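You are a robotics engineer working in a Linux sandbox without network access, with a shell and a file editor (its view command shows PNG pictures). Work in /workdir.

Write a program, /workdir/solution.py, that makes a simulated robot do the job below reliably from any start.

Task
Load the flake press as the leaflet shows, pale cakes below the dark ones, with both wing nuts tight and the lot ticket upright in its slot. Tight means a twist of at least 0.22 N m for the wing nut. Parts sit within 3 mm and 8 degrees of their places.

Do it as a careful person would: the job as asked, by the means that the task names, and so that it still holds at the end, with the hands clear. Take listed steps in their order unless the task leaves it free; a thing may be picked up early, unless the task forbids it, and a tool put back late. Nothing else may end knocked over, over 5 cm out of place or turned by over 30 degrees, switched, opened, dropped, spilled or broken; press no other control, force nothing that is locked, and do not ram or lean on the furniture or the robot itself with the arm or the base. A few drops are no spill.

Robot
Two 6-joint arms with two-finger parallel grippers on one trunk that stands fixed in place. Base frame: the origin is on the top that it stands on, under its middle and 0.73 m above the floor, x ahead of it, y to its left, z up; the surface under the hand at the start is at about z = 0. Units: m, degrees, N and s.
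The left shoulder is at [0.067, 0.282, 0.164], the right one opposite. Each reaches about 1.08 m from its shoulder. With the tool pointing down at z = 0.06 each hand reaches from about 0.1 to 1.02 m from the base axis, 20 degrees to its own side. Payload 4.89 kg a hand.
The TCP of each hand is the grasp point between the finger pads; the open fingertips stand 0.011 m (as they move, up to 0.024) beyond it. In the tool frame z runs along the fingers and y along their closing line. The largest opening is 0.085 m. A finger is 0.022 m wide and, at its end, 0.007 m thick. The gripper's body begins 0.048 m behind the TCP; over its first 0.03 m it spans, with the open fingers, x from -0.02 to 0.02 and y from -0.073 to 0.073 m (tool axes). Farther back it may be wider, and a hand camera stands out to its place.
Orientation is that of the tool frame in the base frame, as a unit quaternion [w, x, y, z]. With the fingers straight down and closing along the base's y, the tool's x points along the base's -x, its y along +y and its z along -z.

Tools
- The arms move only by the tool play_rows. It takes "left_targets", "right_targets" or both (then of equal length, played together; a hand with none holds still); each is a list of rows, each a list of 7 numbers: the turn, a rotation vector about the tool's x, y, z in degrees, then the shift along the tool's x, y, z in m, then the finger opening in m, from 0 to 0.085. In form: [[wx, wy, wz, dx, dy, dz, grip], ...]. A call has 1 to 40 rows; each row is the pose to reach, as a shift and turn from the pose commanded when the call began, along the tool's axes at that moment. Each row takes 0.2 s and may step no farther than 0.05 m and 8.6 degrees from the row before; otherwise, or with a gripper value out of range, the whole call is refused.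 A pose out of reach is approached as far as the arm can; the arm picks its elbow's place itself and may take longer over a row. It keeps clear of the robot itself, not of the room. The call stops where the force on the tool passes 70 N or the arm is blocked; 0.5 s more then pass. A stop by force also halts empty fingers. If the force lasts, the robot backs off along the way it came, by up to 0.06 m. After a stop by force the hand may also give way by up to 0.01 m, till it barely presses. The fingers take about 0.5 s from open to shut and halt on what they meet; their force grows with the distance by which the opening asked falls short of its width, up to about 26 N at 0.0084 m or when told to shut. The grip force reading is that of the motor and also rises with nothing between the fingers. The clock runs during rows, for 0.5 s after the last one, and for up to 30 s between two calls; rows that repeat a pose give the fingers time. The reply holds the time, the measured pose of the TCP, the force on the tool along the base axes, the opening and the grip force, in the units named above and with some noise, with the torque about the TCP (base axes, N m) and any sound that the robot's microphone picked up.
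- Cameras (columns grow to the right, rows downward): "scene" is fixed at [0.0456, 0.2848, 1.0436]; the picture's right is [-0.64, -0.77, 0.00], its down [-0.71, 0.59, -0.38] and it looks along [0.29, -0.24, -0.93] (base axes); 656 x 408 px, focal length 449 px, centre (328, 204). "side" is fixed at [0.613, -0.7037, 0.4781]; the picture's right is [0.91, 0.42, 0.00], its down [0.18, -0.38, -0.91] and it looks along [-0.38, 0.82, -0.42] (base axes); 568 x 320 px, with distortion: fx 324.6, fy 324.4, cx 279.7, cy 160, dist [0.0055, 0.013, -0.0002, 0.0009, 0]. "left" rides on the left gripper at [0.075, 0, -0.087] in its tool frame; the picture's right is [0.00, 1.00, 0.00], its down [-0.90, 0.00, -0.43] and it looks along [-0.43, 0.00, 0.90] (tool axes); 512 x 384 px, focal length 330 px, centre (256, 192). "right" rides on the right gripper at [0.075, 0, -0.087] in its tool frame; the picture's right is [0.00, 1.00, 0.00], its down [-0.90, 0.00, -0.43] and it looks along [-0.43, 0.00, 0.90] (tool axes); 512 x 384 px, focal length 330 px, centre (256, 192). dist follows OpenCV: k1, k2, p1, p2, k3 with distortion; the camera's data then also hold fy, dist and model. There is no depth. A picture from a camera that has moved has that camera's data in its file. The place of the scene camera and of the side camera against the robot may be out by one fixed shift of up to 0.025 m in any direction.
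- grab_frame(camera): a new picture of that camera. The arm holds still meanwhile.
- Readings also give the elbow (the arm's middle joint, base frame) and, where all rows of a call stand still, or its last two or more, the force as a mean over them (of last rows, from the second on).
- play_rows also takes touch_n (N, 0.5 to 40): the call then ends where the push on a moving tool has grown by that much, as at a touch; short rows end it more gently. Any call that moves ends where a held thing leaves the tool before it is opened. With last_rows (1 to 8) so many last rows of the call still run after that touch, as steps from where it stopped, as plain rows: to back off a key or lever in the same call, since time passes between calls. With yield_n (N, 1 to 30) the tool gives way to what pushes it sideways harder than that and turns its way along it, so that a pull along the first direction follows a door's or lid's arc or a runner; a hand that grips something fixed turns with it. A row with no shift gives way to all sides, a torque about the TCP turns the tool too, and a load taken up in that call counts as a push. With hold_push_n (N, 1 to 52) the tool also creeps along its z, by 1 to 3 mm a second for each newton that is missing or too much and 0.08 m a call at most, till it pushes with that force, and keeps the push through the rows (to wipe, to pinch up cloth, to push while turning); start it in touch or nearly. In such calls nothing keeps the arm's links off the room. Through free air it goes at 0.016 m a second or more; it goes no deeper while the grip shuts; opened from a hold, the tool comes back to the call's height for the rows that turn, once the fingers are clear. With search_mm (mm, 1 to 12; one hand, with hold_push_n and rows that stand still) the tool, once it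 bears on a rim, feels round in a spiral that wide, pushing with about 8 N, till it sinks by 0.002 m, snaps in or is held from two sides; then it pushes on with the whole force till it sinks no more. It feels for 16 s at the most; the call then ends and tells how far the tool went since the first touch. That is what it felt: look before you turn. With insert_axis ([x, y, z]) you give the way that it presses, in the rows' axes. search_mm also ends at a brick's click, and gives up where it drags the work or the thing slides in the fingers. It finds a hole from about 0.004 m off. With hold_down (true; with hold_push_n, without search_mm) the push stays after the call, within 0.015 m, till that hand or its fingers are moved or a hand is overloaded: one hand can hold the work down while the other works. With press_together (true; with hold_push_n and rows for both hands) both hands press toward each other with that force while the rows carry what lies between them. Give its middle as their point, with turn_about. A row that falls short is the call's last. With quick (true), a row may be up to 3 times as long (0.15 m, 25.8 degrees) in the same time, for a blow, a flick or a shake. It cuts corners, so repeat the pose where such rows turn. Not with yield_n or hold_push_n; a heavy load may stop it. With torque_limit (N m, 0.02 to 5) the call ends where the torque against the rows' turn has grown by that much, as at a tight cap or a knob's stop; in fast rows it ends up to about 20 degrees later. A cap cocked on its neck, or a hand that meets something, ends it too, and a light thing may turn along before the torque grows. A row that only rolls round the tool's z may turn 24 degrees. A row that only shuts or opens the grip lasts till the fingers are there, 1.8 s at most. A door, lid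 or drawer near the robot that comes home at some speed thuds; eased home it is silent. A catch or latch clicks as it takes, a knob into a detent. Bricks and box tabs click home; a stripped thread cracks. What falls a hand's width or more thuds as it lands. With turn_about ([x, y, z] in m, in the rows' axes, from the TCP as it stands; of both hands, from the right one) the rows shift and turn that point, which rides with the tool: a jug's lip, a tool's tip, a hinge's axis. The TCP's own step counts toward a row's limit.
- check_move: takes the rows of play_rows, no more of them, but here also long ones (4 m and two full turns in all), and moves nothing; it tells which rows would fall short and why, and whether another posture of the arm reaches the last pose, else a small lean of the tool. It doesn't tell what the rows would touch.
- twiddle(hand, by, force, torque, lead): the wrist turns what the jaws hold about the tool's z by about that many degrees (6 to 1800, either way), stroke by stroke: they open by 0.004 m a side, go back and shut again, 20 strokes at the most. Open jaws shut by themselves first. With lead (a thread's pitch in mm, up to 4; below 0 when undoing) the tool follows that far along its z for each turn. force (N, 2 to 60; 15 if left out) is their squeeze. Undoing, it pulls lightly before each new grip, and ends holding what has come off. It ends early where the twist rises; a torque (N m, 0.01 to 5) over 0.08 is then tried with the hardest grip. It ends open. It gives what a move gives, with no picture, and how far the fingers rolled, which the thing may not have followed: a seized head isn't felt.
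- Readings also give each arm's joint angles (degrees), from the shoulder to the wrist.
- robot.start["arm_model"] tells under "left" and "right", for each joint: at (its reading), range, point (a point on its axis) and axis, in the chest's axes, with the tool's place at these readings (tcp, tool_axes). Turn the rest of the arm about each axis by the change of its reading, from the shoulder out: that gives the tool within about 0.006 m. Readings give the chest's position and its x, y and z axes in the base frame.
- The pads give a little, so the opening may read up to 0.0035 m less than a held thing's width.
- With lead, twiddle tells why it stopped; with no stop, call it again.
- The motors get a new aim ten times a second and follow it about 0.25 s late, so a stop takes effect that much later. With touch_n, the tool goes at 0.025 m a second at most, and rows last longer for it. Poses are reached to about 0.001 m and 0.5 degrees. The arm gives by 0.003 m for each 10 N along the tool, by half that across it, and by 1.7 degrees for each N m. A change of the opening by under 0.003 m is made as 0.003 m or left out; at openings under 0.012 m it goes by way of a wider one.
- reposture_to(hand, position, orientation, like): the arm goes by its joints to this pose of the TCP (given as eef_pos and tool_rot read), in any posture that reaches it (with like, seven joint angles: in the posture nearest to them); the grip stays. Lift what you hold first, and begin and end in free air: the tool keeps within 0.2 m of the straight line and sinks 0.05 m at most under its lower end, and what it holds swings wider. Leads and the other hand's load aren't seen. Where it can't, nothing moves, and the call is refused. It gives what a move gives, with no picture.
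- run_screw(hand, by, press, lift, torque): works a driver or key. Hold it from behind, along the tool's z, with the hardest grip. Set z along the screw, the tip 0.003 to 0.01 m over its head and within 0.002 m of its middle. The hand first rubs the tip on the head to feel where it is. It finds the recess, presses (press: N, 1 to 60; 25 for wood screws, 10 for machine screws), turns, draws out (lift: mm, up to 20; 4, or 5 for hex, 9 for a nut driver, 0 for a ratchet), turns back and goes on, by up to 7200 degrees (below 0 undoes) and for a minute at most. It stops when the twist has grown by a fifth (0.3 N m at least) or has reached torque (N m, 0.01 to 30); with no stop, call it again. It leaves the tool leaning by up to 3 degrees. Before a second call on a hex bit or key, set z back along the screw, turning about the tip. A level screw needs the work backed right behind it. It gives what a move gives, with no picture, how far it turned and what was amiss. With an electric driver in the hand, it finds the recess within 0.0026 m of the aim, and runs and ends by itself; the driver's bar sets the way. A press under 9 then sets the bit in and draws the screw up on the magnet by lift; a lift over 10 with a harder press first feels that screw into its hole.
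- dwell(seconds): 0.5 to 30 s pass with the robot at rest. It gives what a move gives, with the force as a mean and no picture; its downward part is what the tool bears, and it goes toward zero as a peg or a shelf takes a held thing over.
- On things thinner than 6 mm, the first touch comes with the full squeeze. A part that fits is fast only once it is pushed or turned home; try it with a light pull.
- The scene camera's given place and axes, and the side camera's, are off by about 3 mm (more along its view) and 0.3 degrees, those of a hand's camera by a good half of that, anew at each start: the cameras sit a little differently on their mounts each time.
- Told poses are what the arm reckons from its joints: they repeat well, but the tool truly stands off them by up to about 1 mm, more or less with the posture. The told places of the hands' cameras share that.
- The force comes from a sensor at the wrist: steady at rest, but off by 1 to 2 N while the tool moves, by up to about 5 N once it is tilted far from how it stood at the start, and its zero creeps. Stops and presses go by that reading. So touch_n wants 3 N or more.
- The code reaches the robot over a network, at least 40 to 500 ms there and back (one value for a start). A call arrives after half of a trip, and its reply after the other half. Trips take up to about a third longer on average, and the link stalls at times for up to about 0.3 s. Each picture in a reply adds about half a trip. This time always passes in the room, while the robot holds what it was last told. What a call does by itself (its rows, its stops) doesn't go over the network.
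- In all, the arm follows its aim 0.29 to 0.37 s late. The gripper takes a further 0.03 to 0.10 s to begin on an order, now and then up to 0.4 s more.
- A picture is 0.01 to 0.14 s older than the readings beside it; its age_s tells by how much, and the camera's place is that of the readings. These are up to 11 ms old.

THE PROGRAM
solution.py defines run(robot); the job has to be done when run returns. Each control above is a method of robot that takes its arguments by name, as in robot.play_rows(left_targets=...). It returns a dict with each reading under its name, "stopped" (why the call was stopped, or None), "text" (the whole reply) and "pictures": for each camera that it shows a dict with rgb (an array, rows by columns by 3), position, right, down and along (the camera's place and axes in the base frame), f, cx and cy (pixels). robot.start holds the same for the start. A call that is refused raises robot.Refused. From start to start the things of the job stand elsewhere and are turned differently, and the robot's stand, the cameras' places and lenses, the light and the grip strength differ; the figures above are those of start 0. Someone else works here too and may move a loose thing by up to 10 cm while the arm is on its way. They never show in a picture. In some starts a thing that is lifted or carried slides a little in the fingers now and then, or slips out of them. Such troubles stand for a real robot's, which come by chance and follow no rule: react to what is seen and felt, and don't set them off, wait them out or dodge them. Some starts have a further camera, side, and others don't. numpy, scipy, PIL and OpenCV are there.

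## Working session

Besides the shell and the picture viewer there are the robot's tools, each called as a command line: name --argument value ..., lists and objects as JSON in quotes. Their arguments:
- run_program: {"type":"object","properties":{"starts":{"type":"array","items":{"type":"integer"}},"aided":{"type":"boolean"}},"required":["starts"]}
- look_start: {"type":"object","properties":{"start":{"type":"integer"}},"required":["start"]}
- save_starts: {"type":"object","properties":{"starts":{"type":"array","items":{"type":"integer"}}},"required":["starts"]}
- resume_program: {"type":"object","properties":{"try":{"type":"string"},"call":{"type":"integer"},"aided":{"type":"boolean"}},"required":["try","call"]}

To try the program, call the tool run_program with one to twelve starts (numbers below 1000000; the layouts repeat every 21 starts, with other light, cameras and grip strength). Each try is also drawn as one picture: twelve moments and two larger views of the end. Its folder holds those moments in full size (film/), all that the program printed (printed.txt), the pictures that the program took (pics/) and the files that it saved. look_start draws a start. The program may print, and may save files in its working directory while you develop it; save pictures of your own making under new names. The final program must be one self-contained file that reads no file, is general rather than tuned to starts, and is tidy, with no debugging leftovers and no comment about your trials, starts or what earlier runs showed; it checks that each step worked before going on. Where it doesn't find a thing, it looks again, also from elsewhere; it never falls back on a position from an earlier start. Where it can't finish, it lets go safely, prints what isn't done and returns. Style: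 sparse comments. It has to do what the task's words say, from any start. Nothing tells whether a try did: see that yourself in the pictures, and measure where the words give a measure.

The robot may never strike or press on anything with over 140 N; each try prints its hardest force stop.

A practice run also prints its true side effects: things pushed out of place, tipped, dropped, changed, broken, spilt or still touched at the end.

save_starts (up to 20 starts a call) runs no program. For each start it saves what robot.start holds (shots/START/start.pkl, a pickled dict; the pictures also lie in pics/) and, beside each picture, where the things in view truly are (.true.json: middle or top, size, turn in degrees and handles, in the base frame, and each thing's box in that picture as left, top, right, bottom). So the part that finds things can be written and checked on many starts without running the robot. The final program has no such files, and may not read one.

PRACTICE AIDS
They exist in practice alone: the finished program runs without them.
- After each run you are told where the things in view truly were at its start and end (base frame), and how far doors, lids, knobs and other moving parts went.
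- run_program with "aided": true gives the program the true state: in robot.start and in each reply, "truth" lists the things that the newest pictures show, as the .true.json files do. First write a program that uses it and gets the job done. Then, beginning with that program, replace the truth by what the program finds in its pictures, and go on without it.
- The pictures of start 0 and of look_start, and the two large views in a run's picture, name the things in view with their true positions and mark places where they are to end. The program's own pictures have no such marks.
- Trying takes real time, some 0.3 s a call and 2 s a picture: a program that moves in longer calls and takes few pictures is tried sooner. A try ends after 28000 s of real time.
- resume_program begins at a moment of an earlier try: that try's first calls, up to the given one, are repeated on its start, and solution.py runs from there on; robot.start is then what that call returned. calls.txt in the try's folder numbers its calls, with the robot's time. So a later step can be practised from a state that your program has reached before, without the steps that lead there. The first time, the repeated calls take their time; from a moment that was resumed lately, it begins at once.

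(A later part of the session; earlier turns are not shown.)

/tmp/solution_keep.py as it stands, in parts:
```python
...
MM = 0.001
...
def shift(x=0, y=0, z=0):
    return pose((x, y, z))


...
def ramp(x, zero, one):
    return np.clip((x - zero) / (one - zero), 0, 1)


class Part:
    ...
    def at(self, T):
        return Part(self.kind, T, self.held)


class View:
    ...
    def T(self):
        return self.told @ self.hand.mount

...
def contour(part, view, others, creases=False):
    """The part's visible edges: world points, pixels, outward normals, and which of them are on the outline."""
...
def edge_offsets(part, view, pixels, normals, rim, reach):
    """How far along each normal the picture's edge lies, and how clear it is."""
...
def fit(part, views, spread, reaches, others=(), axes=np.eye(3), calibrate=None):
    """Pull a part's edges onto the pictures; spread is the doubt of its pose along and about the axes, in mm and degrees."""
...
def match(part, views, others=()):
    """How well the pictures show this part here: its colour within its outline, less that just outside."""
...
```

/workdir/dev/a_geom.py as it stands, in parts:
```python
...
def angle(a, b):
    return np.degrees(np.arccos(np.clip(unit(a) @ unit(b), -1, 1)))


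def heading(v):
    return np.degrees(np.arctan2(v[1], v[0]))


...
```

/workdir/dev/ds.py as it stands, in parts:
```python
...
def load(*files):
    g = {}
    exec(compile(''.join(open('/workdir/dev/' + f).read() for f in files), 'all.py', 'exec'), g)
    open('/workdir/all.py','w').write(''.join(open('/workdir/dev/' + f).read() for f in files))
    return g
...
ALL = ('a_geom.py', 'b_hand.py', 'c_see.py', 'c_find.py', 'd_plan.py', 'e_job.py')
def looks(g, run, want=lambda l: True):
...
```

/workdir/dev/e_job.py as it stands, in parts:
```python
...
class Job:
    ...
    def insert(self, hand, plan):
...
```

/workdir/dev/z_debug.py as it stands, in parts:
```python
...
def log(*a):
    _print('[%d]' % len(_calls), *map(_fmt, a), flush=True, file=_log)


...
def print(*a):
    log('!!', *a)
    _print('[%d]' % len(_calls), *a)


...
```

run_program --starts '[105,106,108,109,110,111]' --aided true

```text
start 105: the program ran to its end; ended at 1726 s after 874 calls; force stops 0; side effects: none; picture: runs/020_start105/film.png
truly, at the start (base frame, m): press bed middle [0.279, 0.089, 0.065], turned -25.0 degrees; pale leaf cake middle [0.233, 0.4, 0.019], turned -95.0 degrees; dark leaf cake middle [0.315, 0.4, 0.019], turned -95.0 degrees; parting plate middle [0.312, -0.085, 0.023], turned -90.0 degrees; follower block middle [0.412, 0.4, 0.025], turned 1.0 degrees; die spring middle [0.236, 0.253, 0.024], turned 8.0 degrees; pale leaf cake middle [0.196, 0.327, 0.018], turned 27.0 degrees; dark leaf cake middle [0.315, 0.315, 0.019], turned -85.0 degrees; parting plate middle [0.312, -0.17, 0.023], turned -90.0 degrees; follower block middle [0.419, 0.24, 0.025], turned 105.0 degrees; die spring middle [0.32, 0.222, 0.024], turned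 -129.0 degrees; yoke bar middle [0.422, -0.193, 0.017], turned 109.0 degrees; lot ticket middle [0.315, -0.235, 0.036], turned -180.0 degrees; wing nut middle [0.233, -0.09, 0.022], turned 90.0 degrees; wing nut middle [0.177, -0.186, 0.007], turned 88.0 degrees; flake press leaflet middle [0.587, 0.046, 0.133], turned -91.0 degrees
truly, at the end (base frame, m): press bed middle [0.279, 0.089, 0.065], turned -25.0 degrees; pale leaf cake middle [0.247, 0.103, 0.026], turned -115.0 degrees; dark leaf cake middle [0.312, 0.073, 0.047], turned 155.0 degrees; parting plate middle [0.247, 0.104, 0.036], turned -115.0 degrees; follower block middle [0.312, 0.073, 0.069], turned -25.0 degrees; die spring middle [0.236, 0.253, 0.024], turned 7.0 degrees; pale leaf cake middle [0.312, 0.073, 0.026], turned -115.0 degrees; dark leaf cake middle [0.247, 0.103, 0.047], turned -115.0 degrees; parting plate middle [0.311, 0.074, 0.036], turned 155.0 degrees; follower block middle [0.246, 0.104, 0.069], turned 65.0 degrees; die spring middle [0.32, 0.222, 0.024], turned -129.0 degrees; yoke bar middle [0.422, -0.193, 0.017], turned 109.0 degrees; lot ticket middle [0.315, -0.235, 0.036], turned 180.0 degrees; wing nut middle [0.233, -0.09, 0.022], turned 90.0 degrees; wing nut middle [0.177, -0.186, 0.007], turned 88.0 degrees; filter flannel middle [0.425, -0.403, 0.02], its own corners [[0.413, -0.408, 0.001], [0.348, -0.49, 0.01], [0.378, -0.491, 0.041], [0.548, -0.341, 0.001]], 26% lying open
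[209] Setback: the dark cake is not where it was seen.
[294] Setback: the dark cake does not show in its place.
[874] Not done: 1 x yoke bar not in place, 2 x die spring not in place, 2 x wing nut not in place, 1 x lot ticket not in place, wing nuts not tight

start 106: the program ran to its end; ended at 1972 s after 1125 calls; force stops 0; side effects: none; picture: runs/020_start106/film.png
truly, at the start (base frame, m): press bed middle [0.315, -0.027, 0.065], turned -14.0 degrees; pale leaf cake middle [0.196, 0.306, 0.018], turned -69.0 degrees; dark leaf cake middle [0.202, 0.139, 0.019], turned -130.0 degrees; parting plate middle [0.312, -0.185, 0.023], turned -90.0 degrees; follower block middle [0.44, 0.241, 0.023], turned -56.0 degrees; die spring middle [0.299, 0.13, 0.024], turned -152.0 degrees; pale leaf cake middle [0.352, 0.31, 0.019], turned -102.0 degrees; dark leaf cake middle [0.315, 0.215, 0.019], turned -85.0 degrees; parting plate middle [0.312, -0.27, 0.023], turned -90.0 degrees; follower block middle [0.424, 0.151, 0.025], turned -61.0 degrees; die spring middle [0.224, 0.213, 0.024], turned 79.0 degrees; yoke bar middle [0.4, -0.25, 0.017], turned -90.0 degrees; lot ticket middle [0.315, -0.335, 0.036], turned 180.0 degrees; wing nut middle [0.266, -0.343, 0.022], turned -17.0 degrees; wing nut middle [0.225, -0.192, 0.022], turned -91.0 degrees; flake press leaflet middle [0.604, 0.054, 0.133], turned -90.0 degrees
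truly, at the end (base frame, m): press bed middle [0.315, -0.028, 0.065], turned -14.0 degrees; pale leaf cake middle [0.35, -0.038, 0.026], turned 165.0 degrees; dark leaf cake middle [0.279, -0.019, 0.047], turned -104.0 degrees; parting plate middle [0.28, -0.02, 0.036], turned -105.0 degrees; follower block middle [0.349, -0.038, 0.069], turned -104.0 degrees; die spring middle [0.401, -0.049, 0.108], turned -175.0 degrees; pale leaf cake middle [0.28, -0.02, 0.026], turned -104.0 degrees; dark leaf cake middle [0.35, -0.038, 0.047], turned -104.0 degrees; parting plate middle [0.35, -0.038, 0.036], turned 166.0 degrees; follower block middle [0.279, -0.02, 0.069], turned -14.0 degrees; die spring middle [0.228, -0.005, 0.108], turned 74.0 degrees; yoke bar middle [0.314, -0.028, 0.089], turned -14.0 degrees; lot ticket middle [0.306, -0.065, 0.043], turned 166.0 degrees; wing nut middle [0.401, -0.05, 0.131], turned 159.0 degrees; wing nut middle [0.228, -0.006, 0.131], turned -79.0 degrees; filter flannel middle [0.425, -0.503, 0.02], its own corners [[0.413, -0.508, 0.001], [0.348, -0.59, 0.01], [0.378, -0.591, 0.041], [0.547, -0.441, 0.001]], 26% lying open
[437] Setback: the hand did not get to where it was going.
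[1125] The press is loaded.

start 108: the program ran to its end; ended at 1526 s after 774 calls; force stops 0; side effects: none; picture: runs/020_start108/film.png
truly, at the start (base frame, m): press bed middle [0.275, -0.016, 0.065], turned 157.0 degrees; pale leaf cake middle [0.205, 0.318, 0.019], turned -15.0 degrees; dark leaf cake middle [0.315, 0.3, 0.019], turned -95.0 degrees; parting plate middle [0.312, -0.185, 0.023], turned -90.0 degrees; follower block middle [0.397, 0.3, 0.025], turned -90.0 degrees; die spring middle [0.326, 0.152, 0.024], turned 75.0 degrees; pale leaf cake middle [0.202, 0.164, 0.019], turned 135.0 degrees; dark leaf cake middle [0.315, 0.215, 0.019], turned -85.0 degrees; parting plate middle [0.312, -0.27, 0.023], turned -90.0 degrees; follower block middle [0.397, 0.215, 0.025], turned -90.0 degrees; die spring middle [0.217, 0.231, 0.024], turned 151.0 degrees; yoke bar middle [0.4, -0.25, 0.017], turned -90.0 degrees; lot ticket middle [0.315, -0.335, 0.036], turned 180.0 degrees; wing nut middle [0.233, -0.19, 0.022], turned 90.0 degrees; wing nut middle [0.237, -0.322, 0.022], turned -39.0 degrees; flake press leaflet middle [0.594, 0.049, 0.133], turned -85.0 degrees
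truly, at the end (base frame, m): press bed middle [0.275, -0.017, 0.065], turned 157.0 degrees; pale leaf cake middle [0.242, -0.002, 0.026], turned 157.0 degrees; dark leaf cake middle [0.307, -0.031, 0.047], turned -114.0 degrees; parting plate middle [0.242, -0.002, 0.036], turned -113.0 degrees; follower block middle [0.308, -0.032, 0.069], turned -113.0 degrees; die spring middle [0.193, 0.018, 0.108], turned 51.0 degrees; pale leaf cake middle [0.308, -0.031, 0.026], turned -23.0 degrees; dark leaf cake middle [0.241, -0.004, 0.047], turned -113.0 degrees; parting plate middle [0.308, -0.031, 0.036], turned 157.0 degrees; follower block middle [0.241, -0.003, 0.069], turned -113.0 degrees; die spring middle [0.356, -0.053, 0.108], turned 129.0 degrees; yoke bar middle [0.275, -0.017, 0.089], turned 157.0 degrees; lot ticket middle [0.29, 0.017, 0.043], turned 157.0 degrees; wing nut middle [0.193, 0.018, 0.131], turned 164.0 degrees; wing nut middle [0.357, -0.052, 0.131], turned -56.0 degrees; filter flannel middle [0.425, -0.503, 0.02], its own corners [[0.413, -0.508, 0.001], [0.348, -0.59, 0.01], [0.378, -0.591, 0.041], [0.547, -0.441, 0.001]], 26% lying open
[439] Setback: the wing nut does not go home.
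[774] The press is loaded.

start 109: the program ran to its end; ended at 1208 s after 593 calls; force stops 0; side effects: none; picture: runs/020_start109/film.png
truly, at the start (base frame, m): press bed middle [0.357, 0.109, 0.065], turned 176.0 degrees; pale leaf cake middle [0.316, 0.304, 0.019], turned -18.0 degrees; dark leaf cake middle [0.336, 0.4, 0.019], turned 130.0 degrees; parting plate middle [0.312, -0.085, 0.023], turned -90.0 degrees; follower block middle [0.428, 0.392, 0.025], turned -11.0 degrees; die spring middle [0.399, 0.244, 0.024], turned -144.0 degrees; pale leaf cake middle [0.204, 0.22, 0.019], turned 148.0 degrees; dark leaf cake middle [0.228, 0.311, 0.019], turned 22.0 degrees; parting plate middle [0.312, -0.17, 0.023], turned -90.0 degrees; follower block middle [0.397, 0.315, 0.025], turned -90.0 degrees; die spring middle [0.326, 0.187, 0.009], turned -179.0 degrees; yoke bar middle [0.428, -0.177, 0.017], turned 87.0 degrees; lot ticket middle [0.315, -0.235, 0.036], turned -180.0 degrees; wing nut middle [0.255, -0.106, 0.022], turned -98.0 degrees; wing nut middle [0.374, -0.238, 0.022], turned 52.0 degrees; flake press leaflet middle [0.583, 0.082, 0.133], turned -91.0 degrees
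truly, at the end (base frame, m): press bed middle [0.357, 0.109, 0.065], turned 176.0 degrees; pale leaf cake middle [0.321, 0.112, 0.026], turned -4.0 degrees; dark leaf cake middle [0.336, 0.4, 0.019], turned 130.0 degrees; parting plate middle [0.312, -0.085, 0.023], turned -90.0 degrees; follower block middle [0.428, 0.392, 0.025], turned -11.0 degrees; die spring middle [0.399, 0.244, 0.024], turned -144.0 degrees; pale leaf cake middle [0.2, 0.032, 0.008], turned 90.0 degrees; dark leaf cake middle [0.228, 0.311, 0.019], turned 22.0 degrees; parting plate middle [0.312, -0.17, 0.023], turned -90.0 degrees; follower block middle [0.397, 0.315, 0.025], turned -90.0 degrees; die spring middle [0.326, 0.187, 0.009], turned -179.0 degrees; yoke bar middle [0.428, -0.177, 0.017], turned 87.0 degrees; lot ticket middle [0.315, -0.235, 0.036], turned -180.0 degrees; wing nut middle [0.255, -0.106, 0.022], turned -98.0 degrees; wing nut middle [0.374, -0.238, 0.022], turned 52.0 degrees; filter flannel middle [0.425, -0.403, 0.02], its own corners [[0.413, -0.408, 0.001], [0.348, -0.49, 0.01], [0.378, -0.491, 0.041], [0.548, -0.341, 0.001]], 26% lying open
[49] Setback: the fingers met something on their way to the pale cake.
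[593] Not done: 1 x pale cake not in place, 2 x parting plate not in place, 2 x dark cake not in place, 2 x follower block not in place, 1 x yoke bar not in place, 2 x die spring not in place, 2 x wing nut not in place, 1 x lot ticket not in place, wing nuts not tight

start 110: the program ran to its end; ended at 1350 s after 741 calls; force stops 0; side effects: none; picture: runs/020_start110/film.png
truly, at the start (base frame, m): press bed middle [0.263, -0.002, 0.065], turned -26.0 degrees; pale leaf cake middle [0.219, 0.334, 0.019], turned -150.0 degrees; dark leaf cake middle [0.312, 0.311, 0.019], turned -94.0 degrees; parting plate middle [0.312, -0.185, 0.023], turned -90.0 degrees; follower block middle [0.422, 0.307, 0.025], turned -159.0 degrees; die spring middle [0.227, 0.152, 0.024], turned 155.0 degrees; pale leaf cake middle [0.236, 0.259, 0.019], turned -2.0 degrees; dark leaf cake middle [0.313, 0.226, 0.019], turned -84.0 degrees; parting plate middle [0.312, -0.27, 0.023], turned -90.0 degrees; follower block middle [0.319, 0.151, 0.025], turned 126.0 degrees; die spring middle [0.392, 0.165, 0.024], turned 12.0 degrees; yoke bar middle [0.436, -0.193, 0.015], turned 98.0 degrees; lot ticket middle [0.315, -0.335, 0.036], turned 180.0 degrees; wing nut middle [0.23, -0.308, 0.022], turned 125.0 degrees; wing nut middle [0.219, -0.25, 0.022], turned 18.0 degrees; flake press leaflet middle [0.607, -0.027, 0.133], turned -93.0 degrees
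truly, at the end (base frame, m): press bed middle [0.263, -0.003, 0.065], turned -26.0 degrees; pale leaf cake middle [0.231, 0.013, 0.026], turned -116.0 degrees; dark leaf cake middle [0.296, -0.019, 0.047], turned -116.0 degrees; parting plate middle [0.231, 0.014, 0.036], turned -116.0 degrees; follower block middle [0.296, -0.019, 0.069], turned 154.0 degrees; die spring middle [0.183, 0.036, 0.108], turned 125.0 degrees; pale leaf cake middle [0.296, -0.018, 0.026], turned -116.0 degrees; dark leaf cake middle [0.23, 0.013, 0.047], turned -26.0 degrees; parting plate middle [0.296, -0.018, 0.036], turned 154.0 degrees; follower block middle [0.231, 0.013, 0.069], turned 154.0 degrees; die spring middle [0.343, -0.041, 0.108], turned -15.0 degrees; yoke bar middle [0.264, -0.003, 0.089], turned 154.0 degrees; lot ticket middle [0.247, -0.037, 0.043], turned 153.0 degrees; wing nut middle [0.343, -0.042, 0.131], turned 179.0 degrees; wing nut middle [0.183, 0.036, 0.131], turned 119.0 degrees; filter flannel middle [0.425, -0.503, 0.02], its own corners [[0.413, -0.508, 0.001], [0.348, -0.59, 0.01], [0.378, -0.591, 0.041], [0.547, -0.441, 0.001]], 26% lying open
[741] The press is loaded.

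start 111: the program ran to its end; ended at 1779 s after 1030 calls; force stops 0; side effects: none; picture: runs/020_start111/film.png
truly, at the start (base frame, m): press bed middle [0.338, -0.063, 0.065], turned -90.0 degrees; pale leaf cake middle [0.218, 0.241, 0.019], turned 0.0 degrees; dark leaf cake middle [0.315, 0.25, 0.019], turned -95.0 degrees; parting plate middle [0.312, -0.235, 0.023], turned -90.0 degrees; follower block middle [0.44, 0.24, 0.022], turned 103.0 degrees; die spring middle [0.282, 0.069, 0.024], turned 80.0 degrees; pale leaf cake middle [0.234, 0.146, 0.019], turned 110.0 degrees; dark leaf cake middle [0.328, 0.176, 0.019], turned -57.0 degrees; parting plate middle [0.312, -0.32, 0.023], turned -90.0 degrees; follower block middle [0.422, 0.117, 0.025], turned -144.0 degrees; die spring middle [0.334, 0.093, 0.024], turned 27.0 degrees; yoke bar middle [0.4, -0.3, 0.017], turned -90.0 degrees; lot ticket middle [0.315, -0.385, 0.036], turned 180.0 degrees; wing nut middle [0.203, -0.385, 0.022], turned 66.0 degrees; wing nut middle [0.171, -0.312, 0.007], turned -87.0 degrees; flake press leaflet middle [0.585, -0.094, 0.133], turned -91.0 degrees
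truly, at the end (base frame, m): press bed middle [0.338, -0.063, 0.065], turned -90.0 degrees; pale leaf cake middle [0.339, -0.099, 0.026], turned 0.0 degrees; dark leaf cake middle [0.339, -0.099, 0.047], turned -90.0 degrees; parting plate middle [0.339, -0.099, 0.036], turned 1.0 degrees; follower block middle [0.339, -0.099, 0.069], turned 0.0 degrees; die spring middle [0.34, -0.152, 0.108], turned 71.0 degrees; pale leaf cake middle [0.338, -0.027, 0.026], turned 90.0 degrees; dark leaf cake middle [0.339, -0.027, 0.047], turned -90.0 degrees; parting plate middle [0.339, -0.026, 0.036], turned 90.0 degrees; follower block middle [0.339, -0.027, 0.069], turned -180.0 degrees; die spring middle [0.339, 0.026, 0.108], turned 27.0 degrees; yoke bar middle [0.339, -0.063, 0.089], turned 90.0 degrees; lot ticket middle [0.315, -0.385, 0.036], turned 180.0 degrees; wing nut middle [0.337, 0.026, 0.132], turned 13.0 degrees; wing nut middle [0.133, -0.312, 0.007], turned -85.0 degrees; filter flannel middle [0.425, -0.553, 0.02], its own corners [[0.413, -0.558, 0.001], [0.348, -0.64, 0.01], [0.378, -0.641, 0.041], [0.548, -0.491, 0.001]], 26% lying open
[492] Setback: the fingers missed the wing nut.
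[543] Setback: the fingers missed the wing nut.
[609] Setback: the fingers missed the wing nut.
[672] Setback: the fingers missed the wing nut.
[735] Setback: the fingers missed the wing nut.
[793] Setback: no hand can take the wing nut.
[851] Setback: no hand can take the wing nut.
[909] Setback: no hand can take the wing nut.
[967] Setback: no hand can take the wing nut.
[1025] Setback: no hand can take the wing nut.
[1030] Not done: 1 x wing nut not in place, 1 x lot ticket not in place, wing nuts not tight
```

```bash
cd /workdir/runs; cat > /tmp/lg <<'E'
#!/bin/bash
# lg run from to
awk -v a=$2 -v b=$3 '{n=substr($1,2)+0; if (n>=a && n<=b) print}' /workdir/runs/$1/log.txt | cut -c1-${4:-190}
E
chmod +x /tmp/lg; echo 105; /tmp/lg 020_start105 195 330 | grep -v "press check"; echo; /tmp/lg 020_start105 400 470 | grep -v "press check"; echo 109; /tmp/lg 020_start109 30 150 | grep -v "press check"
```

```text
105
[200] press left 3 <[279.1, 88.5, 0.0] yaw -24.9 tilt 0.0> 0.8011 [1.7, -0.9, 1.0, 0.1, 0.1, -0.0]
[209]   inspect 3 <[321.5, 388.8, 41.0] yaw 82.8 tilt 86.6> 0.3131
[209] !! Setback: the dark cake is not where it was seen.
[235] press right 3 <[277.7, 89.8, 0.0] yaw -24.8 tilt 0.0> 0.7947 [-3.0, -2.8, -1.2, -0.0, -0.1, 0.0]
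[235]   seated? dark cake -1 [0.6, -0.3, 0.7] 2.637 -0.004474
[235]   seated? dark cake 1 [-0.8, -0.2, -1.8] 1.333 -0.003042
[235] survey ((dark cake <[337.6, 379.2, 19.0] yaw -6.8 tilt 0.0> 0.6911) (dark cake <[315.2, 315.0, 19.0] yaw 5.1 tilt 0.0> 0.684) (follower block <[411.8, 400.1, 25.0] yaw 0.7 tilt 0.0> 0.
[235] == dark cake None
[246] press left 3 <[279.1, 88.6, 0.0] yaw -24.9 tilt 0.0> 0.813 [1.7, -0.9, 1.0, 0.1, 0.1, -0.0]
[255]   inspect 3 <[336.6, 378.8, 19.0] yaw -7.1 tilt 0.0> 0.711
[255]   grasp 2.625 <[336.6, 378.8, 36.1] yaw -97.1 tilt 180.0> 0.05
[258]   pre-grasp [0.4, 0.3, -0.0] 0.009105 0.5899
[260]   gripped 0.0499 34.2 [0.2, 0.1, 0.6]
[261] == dark cake dark cake
[264]   TRUE hold dark leaf cake [-0.8, -0.3, 0.0] tilt 0
[264]   hold [-0.0, 1.0, 0.1] [-1.9, -0.7, 1.2] 0.6065 4.441
[267]   lowered -0.1015 24 [-0.1, 0.6, 1.0] [-0.5, 0.0]
[270]   seated? dark cake 1 [-1.3, 0.6, 0.9] 2.814 0.3499
[270] == dark cake None
[279]   inspect 3 <[314.5, 314.7, 19.0] yaw 4.9 tilt 0.0> 0.7167
[279]   grasp 0.0162 <[314.5, 314.7, 36.1] yaw -175.1 tilt 180.0> 0.05
[282]   pre-grasp [0.3, 0.1, -0.0] 0.05453 0.629
[284]   gripped 0.0499 34.6 [0.2, -0.2, 0.5]
[285] == dark cake dark cake
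[288]   TRUE hold dark leaf cake [-0.8, -0.3, -0.2] tilt 0
[288]   hold [0.0, 0.1, 0.0] [-1.3, -0.7, 1.5] 0.6169 2.88
[291]   lowered -0.004107 24 [-0.1, -0.7, 1.1] [-0.1, 0.0]
[294]   seated? dark cake -1 [-0.4, -1.1, -0.4] 6.482 0.3871
[294] !! Setback: the dark cake does not show in its place.
[318] press right 3 <[277.6, 89.9, 0.0] yaw -24.7 tilt 0.0> 0.7397 [-3.0, -2.8, -1.2, -0.0, -0.1, 0.0]
[318]   seated? dark cake -1 [0.5, -1.1, 0.2] 2.757 0.5945
[318] survey ((follower block <[411.8, 400.1, 25.0] yaw 1.0 tilt 0.0> 0.8554) (follower block <[418.9, 240.0, 25.0] yaw 14.4 tilt 0.0> 0.8314) (yoke bar <[421.5, -193.0, 17.0] yaw 109.1 tilt
[318] == follower block None
[329] press left 3 <[279.1, 88.6, 0.0] yaw -24.9 tilt 0.0> 0.7454 [1.7, -0.9, 1.0, 0.1, 0.1, -0.0]

[400]   inspect 3 <[421.4, -192.1, 17.0] yaw 108.9 tilt 0.0> 0.7876
[400]   grasp 0.8763 <[415.6, -175.1, 36.9] yaw 108.9 tilt 180.0> 0.028
[403]   pre-grasp [-0.4, -0.3, 0.0] 0.05965 0.8512
[405]   gripped 0.0279 34.6 [-0.1, 0.2, -0.1]
[406] == yoke bar yoke bar
[409]   TRUE hold yoke bar [-1.3, -0.4, 0.0] tilt 0
[409]   hold [-0.0, 0.6, 0.0] [0.4, -0.6, 1.1] 0.774 3.631
[409] == yoke bar yoke bar
[412]   TRUE hold yoke bar [-1.0, 0.1, 0.6] tilt 0
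[415]   TRUE hold yoke bar [-0.2, -0.5, 0.2] tilt 0
[418]   TRUE hold yoke bar [0.6, 0.1, 0.2] tilt 0
[418] press right 3 <[277.6, 89.8, 0.0] yaw -24.7 tilt 0.0> 0.733 [-3.0, -2.8, -1.2, -0.0, -0.1, 0.0]
[421]   TRUE hold yoke bar [-1.6, -0.6, -0.0] tilt 0
[421]   hold [-0.0, 0.5, 0.1] [0.7, -0.4, 0.6] 0.7726 3.004
[421] == yoke bar yoke bar
[424]   TRUE hold yoke bar [-1.1, 0.2, 0.1] tilt 0
[427]   TRUE hold yoke bar [-0.2, -0.9, 0.1] tilt 0
[430]   TRUE hold yoke bar [0.5, -0.2, 0.4] tilt 0
[430] press right 3 <[277.7, 89.8, 0.0] yaw -24.7 tilt 0.0> 0.7357 [-3.0, -2.8, -1.2, -0.0, -0.1, 0.0]
[433]   TRUE hold yoke bar [-1.3, -0.5, -0.2] tilt 0
[433]   hold [-0.0, 0.5, -0.0] [0.9, -0.5, 0.6] 0.7807 3.751
[433] == yoke bar yoke bar
[436]   TRUE hold yoke bar [-1.1, -0.2, -0.1] tilt 0
[439]   TRUE hold yoke bar [0.1, -0.9, 0.1] tilt 0
[442]   TRUE hold yoke bar [0.7, -0.5, 0.2] tilt 0
[442] press right 3 <[277.6, 89.9, 0.0] yaw -24.8 tilt 0.0> 0.7378 [-3.0, -2.8, -1.2, -0.0, -0.1, 0.0]
[445]   TRUE hold yoke bar [-1.1, -0.1, 0.8] tilt 0
[445]   hold [-0.0, 0.7, -0.0] [0.6, -0.5, 1.1] 0.7789 4.025
[445] == yoke bar yoke bar
[448]   TRUE hold yoke bar [-1.5, 0.5, -0.4] tilt 0
[451]   TRUE hold yoke bar [-0.7, -1.3, 0.0] tilt 0
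[454]   TRUE hold yoke bar [0.8, 0.2, 0.3] tilt 0
[454] press right 3 <[277.5, 89.8, 0.0] yaw -24.7 tilt 0.0> 0.7528 [-3.0, -2.8, -1.2, -0.0, -0.1, 0.0]
[457]   TRUE hold yoke bar [-1.2, -0.5, 0.2] tilt 0
[457]   hold [-0.0, 0.6, -0.0] [0.7, -0.5, 0.9] 0.7705 3.656
[457] == yoke bar yoke bar
[460]   TRUE hold yoke bar [-0.8, 0.2, 0.1] tilt 0
[463]   TRUE hold yoke bar [-0.7, -1.0, 0.4] tilt 0
[466]   TRUE hold yoke bar [0.7, 0.3, -0.2] tilt 0
[466] press right 3 <[277.6, 89.8, 0.0] yaw -24.7 tilt 0.0> 0.7398 [-3.0, -2.8, -1.2, -0.0, -0.1, 0.0]
[469]   TRUE hold yoke bar [-0.4, -0.6, 0.2] tilt 1
[469]   hold [-0.0, 0.7, 0.0] [0.9, -0.5, 0.9] 0.767 4.174
[469] == yoke bar yoke bar
109
[36] press left 3 <[355.5, 109.7, -0.0] yaw 176.0 tilt 0.0> 0.7757 [0.8, 0.7, -3.4, -0.1, -0.2, -0.1]
[45]   inspect 3 <[314.9, 304.2, 19.0] yaw 71.7 tilt 0.0> 0.8538
[45]   grasp 0.2239 <[314.9, 304.2, 39.1] yaw 161.7 tilt 180.0> 0.05
[48]   pre-grasp [0.1, -0.2, -0.0] 0.05809 0.7231
[49] !! Setback: the fingers met something on their way to the pale cake.
[75] press right 3 <[356.1, 109.9, -0.0] yaw 175.6 tilt 0.0> 0.8328 [-0.4, -0.4, 0.8, -0.0, 0.0, 0.0]
[75]   seated? pale cake -1 [0.7, -0.9, 0.1] 2.188 0
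[75]   seated? pale cake 1 [-0.5, -0.4, 1.2] 2.882 0
[75] survey ((pale cake <[295.9, 249.4, 19.0] yaw -16.5 tilt 0.0> 0.852) (pale cake <[202.3, 221.2, 19.0] yaw -32.7 tilt 0.0> 0.8476) (parting plate <[312.1, -84.1, 22.5] yaw -0.2 tilt 0.0> 
[75] == pale cake None
[86] press left 3 <[355.7, 109.8, -0.0] yaw 176.0 tilt 0.0> 0.7742 [0.8, 0.7, -3.4, -0.1, -0.2, -0.1]
[95]   inspect 3 <[296.5, 248.0, 19.0] yaw -16.5 tilt 0.0> 0.8624
[95]   grasp 0.07654 <[296.5, 248.0, 39.1] yaw 163.5 tilt 180.0> 0.05
[98]   pre-grasp [0.4, -0.1, -0.0] 0.05085 0.7129
[100]   gripped 0.05 33 [0.1, -0.1, 0.0]
[101] == pale cake pale cake
[104]   TRUE hold pale leaf cake [-0.3, -0.1, 0.3] tilt 1
[104]   hold [0.0, 2.0, -0.0] [-0.9, -0.2, 0.7] 0.6924 2.559
[107]   lowered 0.1978 45.01 [0.1, -0.7, 1.4] [0.1, 0.0]
[110]   seated? pale cake 1 [0.7, 0.4, -0.3] 0.8624 0.5078
[110] == pale cake None
[119]   inspect 3 <[203.1, 220.6, 19.0] yaw -32.0 tilt 0.0> 0.8516
[119]   grasp 7.355 <[202.1, 219.0, 40.0] yaw -122.0 tilt 175.0> 0.05
[122]   pre-grasp [0.4, 0.6, -0.0] 0.007355 0.7313
[124]   gripped 0.05 32.8 [0.4, -0.5, 0.4]
[125] == pale cake pale cake
[128]   TRUE hold pale leaf cake [-0.7, -0.2, -0.5] tilt 1
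[128]   hold [-0.1, 1.8, 0.0] [-1.1, -0.1, 0.5] 0.6614 3.266
[128] == pale cake pale cake
[131]   TRUE hold pale leaf cake [-1.1, 0.0, -0.4] tilt 5
[134]   TRUE hold pale leaf cake [-1.3, -0.0, 0.1] tilt 5
[137]   TRUE hold pale leaf cake [0.3, -0.1, -0.3] tilt 5
[137] press left 3 <[355.8, 110.0, -0.0] yaw 176.1 tilt 0.0> 0.7439 [0.8, 0.7, -3.4, -0.1, -0.2, -0.1]
[140]   TRUE hold pale leaf cake [-0.6, -0.5, 0.2] tilt 0
[140]   hold [-0.0, 1.8, -0.0] [-1.3, -0.1, 0.6] 0.6633 3.562
[140] == pale cake pale cake
[143]   TRUE hold pale leaf cake [-0.4, 0.6, 0.1] tilt 4
[146]   TRUE hold pale leaf cake [-1.2, -0.4, -0.5] tilt 5
[149]   TRUE hold pale leaf cake [0.2, 0.1, -0.4] tilt 5
[149] press left 3 <[355.7, 110.0, -0.0] yaw 176.1 tilt 0.0> 0.7384 [0.8, 0.7, -3.4, -0.1, -0.2, -0.1]
```

```bash
cd /workdir/runs; /tmp/lg 020_start105 405 445 | grep "press check"; /tmp/lg 020_start109 100 160 | grep "press check"; cat > /tmp/calls.py <<'E'
import sys; sys.path.insert(0,'/workdir/dev')
from ds import *
g=load('a_geom.py'); globals().update(g)
calls=pickle.load(open(glob.glob('/workdir/runs/'+sys.argv[1])[0]+'/calls.pkl','rb'))
for i in range(int(sys.argv[2]),int(sys.argv[3])):
    n,kw,r=calls[i]
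    if isinstance(r,str): print(i,n,'REFUSED',r); continue
    if n!='play_rows': print(i,n,r['text'][:100] if n=='check_move' else ''); continue
    s='left' if 'left_targets' in kw else 'right'
    w,*xyz=r[s+'_tool_rot']; R=Rotation.from_quat([*xyz,w]).as_matrix(); p=np.array(r[s+'_eef_pos'])
    print(i,s[0],len(kw[s+'_targets']),{k:v for k,v in kw.items() if 'targets' not in k},(p*1000).round(1),'yaw %.0f lean %.0f gap %.1f'%(heading(R[:,0]),angle(R[:,2],-Z),r[s+'_finger_gap']*1000),r[s+'_ft_force'],r[s+'_wrist_torque'],(r['stopped'] or '')[:90])
E
python3 /tmp/calls.py 020_start109 45 54
```

```text
[409]   press check [[0.6, 0.4], [0.6, -1.0]] 0.1275
[421]   press check [[0.6, 0.3], [0.6, -1.1]] 0.1273
[433]   press check [[0.6, 0.6], [0.6, -1.4]] 0.1961
[445]   press check [[0.9, 0.5], [0.8, -1.4]] 0.1958
[104]   press check [[-0.2, 0.1], [-0.2, 0.3]] 0.6224
[128]   press check [[8.1, -0.5], [8.1, 0.1]] 0.6988
[140]   press check [[8.2, 0.2], [8.2, -0.1]] 0.6907
[152]   press check [[8.0, -0.0], [8.0, -0.2]] 0.6942
45 check_move every row is in reach
46 l 5 {} [315.1 304.6  84.3] yaw 162 lean 0 gap 66.3 [-0.1, -0.6, 0.6] [0.09, -0.04, -0.01] 
47 grab_frame 
48 l 13 {'touch_n': 5} [315.3 304.2  43.6] yaw 162 lean 0 gap 66.3 [0.5, -0.3, 2.1] [0.02, 0.02, 0.03] stopped in row 13 (left hand): the force on the tool changed by as much as was asked; the 
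49 l 2 {} [315.2 304.2  43.7] yaw 162 lean 0 gap 74.5 [0.1, -0.5, 0.9] [0.07, 0.02, 0.02] 
50 l 3 {} [314.7 304.2  83.6] yaw 162 lean 0 gap 74.5 [-0.5, -0.4, -0.2] [0.06, -0.07, -0.02] 
51 l 9 {} [314.9 304.  189.7] yaw 162 lean 0 gap 74.5 [-0.3, 0.0, 0.1] [0.01, -0.05, -0.01] 
52 check_move every row is in reach
53 l 7 {} [430.1 339.5 369.2] yaw -180 lean 25 gap 74.5 [-0.7, 0.1, 2.6] [-0.04, -0.25, -0.03] 
```

```bash
cd /workdir/runs; for r in 106 108 110 111; do echo $r; grep -c "\] press " 020_start$r/log.txt; grep "press check" 020_start$r/log.txt | python3 -c "
import sys,re,json
out=[]
for l in sys.stdin:
    m=re.match(r'\[(\d+)\]\s+press check (\[.*\]) (\S+)',l); a=json.loads(m.group(2)); out.append('%s:%.1f/%.2f'%(m.group(1),max((x*x+y*y)**.5 for x,y in a),float(m.group(3))))
print(' '.join(out))"; done; /tmp/lg 020_start106 415 440 | grep -v TRUE;  /tmp/lg 020_start108 425 440; /tmp/lg 020_start111 478 545 150
```

```text
106
38
54:0.6/0.65 101:0.4/0.68 137:0.4/0.52 161:0.3/0.59 196:0.5/0.70 220:0.5/0.62 223:0.4/0.62 247:1.6/0.60 271:0.4/0.59 306:2.0/0.13 318:0.9/0.14 330:1.3/0.17 342:0.8/0.19 354:1.7/0.14 366:1.9/0.12 378:1.7/0.13 390:1.2/0.15 402:2.3/0.12 414:2.0/0.04 426:1.4/0.00 479:0.0/0.00 491:0.0/0.00 503:0.0/0.00 515:0.0/0.00 527:0.0/0.00 539:0.0/0.00 551:0.0/0.00 563:0.0/0.00 575:0.0/0.00 587:0.0/0.00 599:0.0/0.00 611:0.0/0.00 623:0.0/0.00 635:0.0/0.00 647:0.0/0.00 659:0.0/0.00 671:0.0/0.00 683:0.0/0.00 695:0.0/0.00 732:0.6/0.30 735:0.2/0.40 759:1.1/0.53 783:0.6/0.67 844:0.6/0.64 914:2.2/0.53 970:0.7/0.55 1003:1.4/0.54 1048:1.3/0.56 1079:1.8/0.59 1116:1.7/0.62
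108
10
77:0.2/0.72 101:0.7/0.70 137:0.9/0.50 161:0.2/0.65 196:0.7/0.71 220:0.6/0.68 223:0.6/0.66 247:0.6/0.63 271:0.3/0.62 306:1.8/0.31 309:2.1/0.28 344:0.7/0.65 368:0.4/0.60 427:0.8/0.57 478:0.9/0.58 556:0.8/0.54 611:0.7/0.72 647:1.0/0.56 704:0.9/0.72 729:0.9/0.67 765:0.5/0.62
110
8
76:0.3/0.72 100:0.8/0.68 135:0.6/0.51 159:0.4/0.64 194:0.8/0.68 218:0.1/0.68 242:1.6/0.60 266:0.4/0.65 301:0.6/0.38 336:0.9/0.55 360:0.3/0.69 419:0.6/0.63 512:0.9/0.65 567:1.2/0.66 603:2.3/0.55 653:1.6/0.66 695:1.6/0.59 732:2.0/0.61
111
25
54:0.4/0.67 79:0.2/0.69 114:0.5/0.70 139:0.4/0.51 163:0.3/0.60 198:0.8/0.67 222:0.1/0.63 246:1.2/0.58 270:0.4/0.65 306:0.3/0.30 341:0.7/0.61 365:0.1/0.52 423:1.2/0.52
[423] press right 3 <[315.4, -27.8, 0.0] yaw -14.1 tilt 0.0> 0.704 [-1.7, -0.8, 0.0, 0.0, -0.1, -0.0]
[426]   press check [[-0.0, 0.8], [-0.1, -1.4]] 0
[426]   hold [0.0, 0.3, 0.0] [0.1, 0.0, 0.2] 0.7646 0.9848
[426] == yoke bar yoke bar
[435] press right 3 <[315.5, -27.8, 0.0] yaw -14.0 tilt 0.0> 0.6872 [-1.7, -0.8, 0.0, 0.0, -0.1, -0.0]
[437]   STOP stopped in row 29 (right hand): the held thing left the tool; the commanded pose is now the measured one
[437] !! Setback: the hand did not get to where it was going.
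[427]   TRUE hold wing nut [-0.9, -0.6, 2.6] tilt 0
[427]   press check [[0.7, -0.4], [0.7, 0.0]] 0.5735
[427]   hold [-0.0, -1.1, 0.1] [-2.9, -0.8, 6.2] 0.7117 4.852
[429]   lowered 3.615 3.117 [-1.1, 0.6, 0.8] [0.4, -0.6]
[430]   STOP stopped in row 2 (right hand): it sank and bears again, or is held from two sides; the commanded pose is now the measured one
[430]   search (the right tool went since the first touch: [0.0002, -0.0002, -0.0004])
[432]   again 3.115 [-0.8, 0.6, 0.6]
[433]   STOP stopped in row 2 (right hand): it sank and bears again, or is held from two sides; the commanded pose is now the measured one
[433]   search (the right tool went since the first touch: [-0.0004, 0.0, -0.0001])
[435]   again 2.815 [-0.2, 0.7, 0.1]
[436]   STOP stopped in row 2 (right hand): it sank and bears again, or is held from two sides; the commanded pose is now the measured one
[436]   search (the right tool went since the first touch: [0.0002, 0.0001, -0.0002])
[438]   again 2.715 [-0.3, 1.3, 0.9]
[439] !! Setback: the wing nut does not go home.
[478] == wing nut None
[487]   inspect 3 <[172.5, -311.9, 7.3] yaw -87.1 tilt 122.9> 0.7782
[487]   grasp 48.26 <[185.3, -311.3, 26.4] yaw -177.1 tilt 146.0> 0.04001
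[490]   pre-grasp [-0.1, 0.0, -0.0] 0.3651 0.8231
[492]   gripped 0.0179 34.1 [1.9, 0.4, 2.5]
[492] !! Setback: the fingers missed the wing nut.
[518] press left 3 <[338.1, -62.2, 0.0] yaw -89.7 tilt 0.0> 0.7556 [-0.5, -1.5, 2.3, -0.1, -0.0, -0.0]
[518] survey ((wing nut <[164.3, -310.5, 7.4] yaw -85.2 tilt 123.6> 0.8392) (lot ticket <[315.5, -383.9, 36.0] yaw -0.1 tilt 0.0> 0.9229))
[518] == wing nut None
[529] press right 3 <[338.8, -61.8, 0.0] yaw -89.8 tilt 0.0> 0.7263 [-1.4, -0.0, 2.4, -0.1, -0.0, 0.0]
[538]   inspect 3 <[163.2, -311.9, 5.6] yaw -86.2 tilt 122.8> 0.7732
[538]   grasp 65.35 <[180.9, -310.7, 26.1] yaw -176.2 tilt 139.0> 0.04
[541]   pre-grasp [0.2, 0.0, 0.0] 0.04136 0.8494
[543]   gripped 0.0179 33.6 [0.1, 0.1, 0.7]
[543] !! Setback: the fingers missed the wing nut.
```

```bash
cd /workdir/runs; for r in 105 106 108 109 110 111; do echo == $r; grep -E "TRUE hold|  hold |lowered|down \[" 020_start$r/log.txt | python3 -c "
import sys,re,json
last=None;seen=set()
for l in sys.stdin:
    l=l.strip()
    if 'TRUE' in l: last=l; continue
    if '  hold' in l:
        k=re.search(r'TRUE hold (.*?) \[',last).group(1); v=json.loads(re.search(r' (\[-?\d.*\])',last[6:]).group(1))
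        st=float(l.split()[-1])
        if st>4.5 or max(map(abs,v))>1.7 or int(last.split()[-1])>1: print(last,'|',l)
    elif 'lowered' in l and abs(float(l.split()[2]))>1.2: print('     ',l)
" | head -12; done
```

```text
== 105
[100]   TRUE hold pale leaf cake [0.9, -0.6, 0.5] tilt 1 | [100]   hold [-0.0, 2.5, 0.0] [0.6, -0.4, 1.5] 0.5828 4.609
[159]   TRUE hold parting plate [-1.2, -0.3, -0.7] tilt 2 | [159]   hold [-0.2, -0.4, 0.2] [0.3, -0.4, 0.6] 0.5903 2.034
      [162]   lowered 1.5 29 [-0.3, -0.3, 0.3] [-0.4, 0.3]
[183]   TRUE hold parting plate [-2.0, -0.7, 0.1] tilt 1 | [183]   hold [-0.2, -0.3, 0.2] [-0.8, -0.4, 0.6] 0.6429 1.819
      [186]   lowered 1.595 29 [0.5, 0.3, 1.3] [0.2, 0.3]
[371]   TRUE hold follower block [-1.0, -0.1, -0.5] tilt 0 | [371]   hold [-0.0, 1.1, -0.0] [-1.9, -0.5, 0.8] 0.6754 5.003
[661]   TRUE hold yoke bar [-0.6, -0.8, 0.2] tilt 1 | [661]   hold [-0.0, 0.9, -0.1] [0.7, -0.4, 1.2] 0.7787 4.722
[697]   TRUE hold yoke bar [-0.6, -1.0, 0.8] tilt 1 | [697]   hold [-0.0, 1.2, -0.1] [1.0, -0.4, 0.9] 0.7742 4.815
[721]   TRUE hold yoke bar [-1.3, -0.2, 0.8] tilt 1 | [721]   hold [-0.0, 1.1, -0.1] [0.8, -0.2, 1.1] 0.7802 4.892
[757]   TRUE hold yoke bar [-1.3, -0.3, 0.1] tilt 1 | [757]   hold [-0.0, 1.2, -0.1] [1.0, -0.5, 1.1] 0.7727 5.157
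[769]   TRUE hold yoke bar [-1.8, -0.2, -1.1] tilt 1 | [769]   hold [0.0, 0.0, 0.0] [-0.1, 0.2, -0.2] 0.7692 0.9494
[781]   TRUE hold yoke bar [-2.0, 0.0, -0.8] tilt 0 | [781]   hold [0.0, 0.1, 0.1] [0.1, 0.1, -0.2] 0.7747 0.8843
== 106
[220]   TRUE hold dark leaf cake [0.7, -0.3, 4.9] tilt 1 | [220]   hold [-0.0, -0.2, 0.0] [-1.1, -0.2, 6.8] 0.6201 9.505
[223]   TRUE hold dark leaf cake [1.9, 0.1, -1.5] tilt 1 | [223]   hold [-0.0, 0.1, 0.0] [-0.1, 0.1, 0.2] 0.6227 0.4518
      [226]   lowered -1.406 24.01 [1.0, -1.0, 0.2] [0.8, 0.2]
[318]   TRUE hold yoke bar [0.1, 0.2, 2.7] tilt 2 | [318]   hold [0.0, 2.1, -0.2] [-0.6, -0.0, 2.6] 0.7548 7.125
[378]   TRUE hold yoke bar [0.3, 0.0, 3.3] tilt 3 | [378]   hold [-0.0, 2.3, 0.1] [0.2, -0.4, 3.3] 0.7296 9.876
[402]   TRUE hold yoke bar [1.4, 0.6, 4.6] tilt 5 | [402]   hold [0.0, 4.8, 0.0] [0.9, -0.2, 4.4] 0.7486 17.28
[414]   TRUE hold yoke bar [1.3, 0.5, 3.2] tilt 5 | [414]   hold [0.0, 4.7, 0.0] [0.5, 0.1, 2.4] 0.769 15.1
[479]   TRUE hold yoke bar [0.9, -0.2, -0.5] tilt 180 | [479]   hold [0.0, -0.2, 0.1] [0.1, -0.1, -0.6] 0.758 1.276
[491]   TRUE hold yoke bar [0.4, -0.0, -0.2] tilt 180 | [491]   hold [0.0, -0.1, 0.0] [0.0, -0.0, -0.3] 0.7614 0.6229
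[503]   TRUE hold yoke bar [0.6, -0.4, -0.6] tilt 180 | [503]   hold [-0.0, 0.0, -0.0] [0.1, -0.5, -0.8] 0.7565 1.9
[515]   TRUE hold yoke bar [0.6, 0.1, -0.7] tilt 180 | [515]   hold [-0.0, 0.1, -0.0] [0.3, -0.2, -0.6] 0.7563 1.138
[527]   TRUE hold yoke bar [0.8, 0.0, -0.2] tilt 180 | [527]   hold [-0.0, 0.2, -0.0] [0.2, -0.3, -0.5] 0.7609 1.257
== 108
[137]   TRUE hold parting plate [1.0, -0.3, -1.1] tilt 2 | [137]   hold [0.3, -1.1, -0.6] [-0.3, 0.4, -0.1] 0.7091 2.003
      [140]   lowered 1.402 29.01 [0.4, -0.1, 1.4] [-0.3, -0.3]
[161]   TRUE hold parting plate [1.2, -0.3, -0.3] tilt 2 | [161]   hold [-0.3, -0.9, 0.2] [-0.3, 0.6, 0.1] 0.7299 1.884
      [164]   lowered 1.804 29.01 [-0.2, -0.6, 1.1] [-0.2, -0.2]
[220]   TRUE hold dark leaf cake [0.3, 0.3, 4.0] tilt 0 | [220]   hold [0.1, 0.6, -0.0] [-1.3, 0.6, 5.2] 0.6129 6.94
      [226]   lowered -1.443 24.01 [3.5, 0.0, 1.9] [0.3, -0.6]
[306]   TRUE hold yoke bar [1.3, -0.1, 4.3] tilt 4 | [306]   hold [0.0, 4.0, -0.0] [0.8, 0.5, 4.8] 0.7849 15.83
[427]   TRUE hold wing nut [-0.9, -0.6, 2.6] tilt 0 | [427]   hold [-0.0, -1.1, 0.1] [-2.9, -0.8, 6.2] 0.7117 4.852
      [429]   lowered 3.615 3.117 [-1.1, 0.6, 0.8] [0.4, -0.6]
[478]   TRUE hold wing nut [-1.2, 0.5, 3.0] tilt 1 | [478]   hold [0.2, -1.0, -0.2] [-3.4, -0.4, 5.5] 0.6668 2.546
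      [480]   lowered 3.009 3.112 [1.6, -0.9, -0.8] [0.3, -0.6]
== 109
== 110
      [138]   lowered 1.497 29 [-0.4, 0.6, 0.7] [0.4, 0.3]
      [162]   lowered 2.404 29.01 [1.0, -0.5, 0.8] [-0.2, 0.1]
== 111
[54]   TRUE hold pale leaf cake [-1.4, 0.3, 8.3] tilt 9 | [54]   hold [-0.0, -9.1, 0.1] [-1.8, 0.2, 8.9] 0.6788 13.54
[57]   TRUE hold pale leaf cake [-0.5, -0.3, -0.4] tilt 4 | [57]   hold [0.0, -3.7, 0.0] [-1.1, 0.3, 0.5] 0.6987 3.207
      [142]   lowered 1.89 28.99 [0.2, 0.3, 0.6] [-0.0, 0.2]
      [166]   lowered 2.2 29 [-0.1, 0.5, 0.8] [-0.2, -0.4]
      [426]   lowered 2.602 3.104 [-0.1, 0.1, 0.7] [-0.1, 0.1]
```

```bash
cd /workdir/dev; cat > /tmp/t10.py <<'E'
import sys; sys.path.insert(0,'/workdir/dev')
from ds import *
g=load(*ALL); globals().update(g)
def support(part, view, others):
    _, pixels, normals, rim, length = contour(part, view, others, True)
    if len(pixels)<4: return 0,0
    offset, clarity = edge_offsets(part, view, pixels, normals, rim, 3)
    w=length.clip(0,1)
    return np.average(clarity*ramp(np.abs(offset),2,1),weights=w), w.sum()
rng=np.random.default_rng(0)
for run in sys.argv[1:]:
    lastk=None;n=0
    for l,v in looks(g,run,lambda l:l['tag'] in('deliver','tighten')):
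        k=l['load'][0] if l['load'] else 'tighten'
        n=n+1 if k==lastk else 0; lastk=k
        if n>1: continue
        o=l['A']+l['L']; out=[]
        for d in (0,3,5,10,30):
            a=rng.uniform(0,6.28); P=l['P'].at(shift(d*MM*np.cos(a),d*MM*np.sin(a))@l['P'].T)
            o=[p.at(P.T@inv(l['P'].T)@p.T) for p in l['A']]+l['L']
            st=fit(P,[v],(0.7,0.7,.01,.01,.01,0.4),(3,2),o); s,N=support(st,v,o)
            out.append('%.2f/%.2f'%(s,st.score))
        print(run[-3:],l['call'],k[:8].ljust(8),int(N),' '.join(out))
E
python3 /tmp/t10.py 020_start105 020_start106 020_start109 020_start110
```

```text
105 76 pale cak 248 0.37/0.66 0.30/0.61 0.08/0.17 0.07/0.16 0.04/0.19
105 123 pale cak 355 0.41/0.70 0.33/0.61 0.15/0.39 0.09/0.19 0.17/0.56
105 159 parting  366 0.52/0.54 0.50/0.56 0.32/0.49 0.13/0.01 0.04/0.05
105 183 parting  422 0.42/0.62 0.33/0.43 0.14/0.45 0.05/0.11 0.14/0.37
105 264 dark cak 276 0.49/0.70 0.37/0.57 0.17/0.24 0.10/0.17 0.01/0.04
105 288 dark cak 327 0.38/0.64 0.31/0.43 0.25/0.41 0.14/0.31 0.02/0.12
105 347 follower 284 0.54/0.60 0.49/0.57 0.22/0.06 0.14/0.03 0.05/-0.18
105 371 follower 349 0.40/0.60 0.36/0.59 0.24/0.35 0.28/0.31 0.03/-0.13
105 409 yoke bar 60 0.68/0.13 0.52/0.12 0.11/0.26 0.08/-0.08 0.02/-0.06
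105 421 yoke bar 117 0.64/0.13 0.25/0.07 0.14/0.26 0.00/0.00 0.00/0.05
106 54 pale cak 357 0.44/0.65 0.35/0.63 0.12/0.35 0.09/0.13 0.02/0.08
106 101 pale cak 372 0.41/0.68 0.33/0.53 0.13/0.38 0.09/0.35 0.02/0.14
106 137 parting  343 0.48/0.51 0.32/0.27 0.13/0.04 0.13/0.04 0.04/0.09
106 161 parting  264 0.43/0.59 0.33/0.46 0.24/0.35 0.08/0.13 0.03/-0.02
106 196 dark cak 322 0.50/0.70 0.43/0.69 0.31/0.72 0.26/0.71 0.16/0.19
106 220 dark cak 341 0.45/0.62 0.39/0.61 0.31/0.40 0.27/0.42 0.20/0.46
106 247 follower 310 0.52/0.61 0.38/0.60 0.38/0.56 0.10/0.01 0.12/-0.13
106 271 follower 291 0.49/0.59 0.35/0.46 0.25/0.34 0.08/0.00 0.04/0.02
106 306 yoke bar 65 0.69/0.13 0.60/0.12 0.48/0.13 0.18/0.17 0.07/-0.08
106 318 yoke bar 135 0.67/0.13 0.52/0.15 0.56/0.14 0.13/0.16 0.01/0.06
106 759 die spri 197 0.50/0.53 0.17/0.25 0.16/0.16 0.17/0.27 0.01/0.01
106 783 die spri 201 0.43/0.67 0.35/0.63 0.39/0.56 0.03/0.20 0.07/-0.02
106 844 wing nut 210 0.47/0.64 0.26/0.54 0.25/0.26 0.07/0.38 0.03/-0.02
106 914 wing nut 147 0.50/0.55 0.43/0.48 0.28/0.40 0.09/0.04 0.03/0.01
106 970 tighten  205 0.48/0.54 0.31/0.52 0.29/0.43 0.16/0.14 0.00/0.03
106 1003 tighten  244 0.50/0.57 0.39/0.51 0.20/0.08 0.08/0.05 0.05/-0.06
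106 1116 lot tick 340 0.64/0.64 0.55/0.56 0.20/0.27 0.15/0.26 0.11/-0.29
109 104 pale cak 340 0.29/0.62 0.23/0.45 0.04/0.29 0.18/0.39 0.03/0.16
109 128 pale cak 355 0.34/0.70 0.31/0.66 0.15/0.26 0.05/0.21 0.03/0.08
110 76 pale cak 250 0.39/0.72 0.31/0.55 0.12/0.34 0.18/0.64 0.03/0.19
110 100 pale cak 387 0.37/0.68 0.38/0.67 0.14/0.21 0.10/0.18 0.02/0.11
110 135 parting  385 0.45/0.51 0.44/0.50 0.14/0.07 0.10/0.13 0.04/0.03
110 159 parting  264 0.43/0.64 0.23/0.56 0.16/0.53 0.16/0.18 0.02/0.04
110 194 dark cak 316 0.46/0.68 0.43/0.62 0.28/0.66 0.14/0.36 0.06/-0.03
110 218 dark cak 235 0.46/0.68 0.32/0.46 0.06/0.28 0.13/0.27 0.08/-0.03
110 242 follower 303 0.48/0.61 0.44/0.53 0.30/0.55 0.27/0.55 0.03/0.01
110 266 follower 267 0.44/0.66 0.41/0.64 0.16/0.15 0.13/0.26 0.01/0.02
110 301 yoke bar 114 0.58/0.38 0.53/0.35 0.56/0.36 0.01/-0.00 0.00/0.00
110 336 die spri 241 0.50/0.54 0.49/0.56 0.25/0.33 0.10/0.12 0.09/0.08
110 360 die spri 292 0.38/0.69 0.31/0.68 0.22/0.18 0.23/0.45 0.07/-0.15
110 419 wing nut 184 0.49/0.63 0.49/0.64 0.27/0.27 0.10/0.41 0.23/-0.27
110 512 wing nut 335 0.41/0.65 0.38/0.61 0.07/0.43 0.09/0.08 0.23/-0.09
110 567 tighten  514 0.48/0.67 0.25/0.51 0.22/0.06 0.15/0.50 0.19/-0.05
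110 603 tighten  228 0.47/0.58 0.35/0.56 0.28/0.38 0.25/0.49 0.01/0.06
110 732 lot tick 255 0.60/0.62 0.32/0.29 0.24/0.25 0.21/0.01 0.09/-0.01
```

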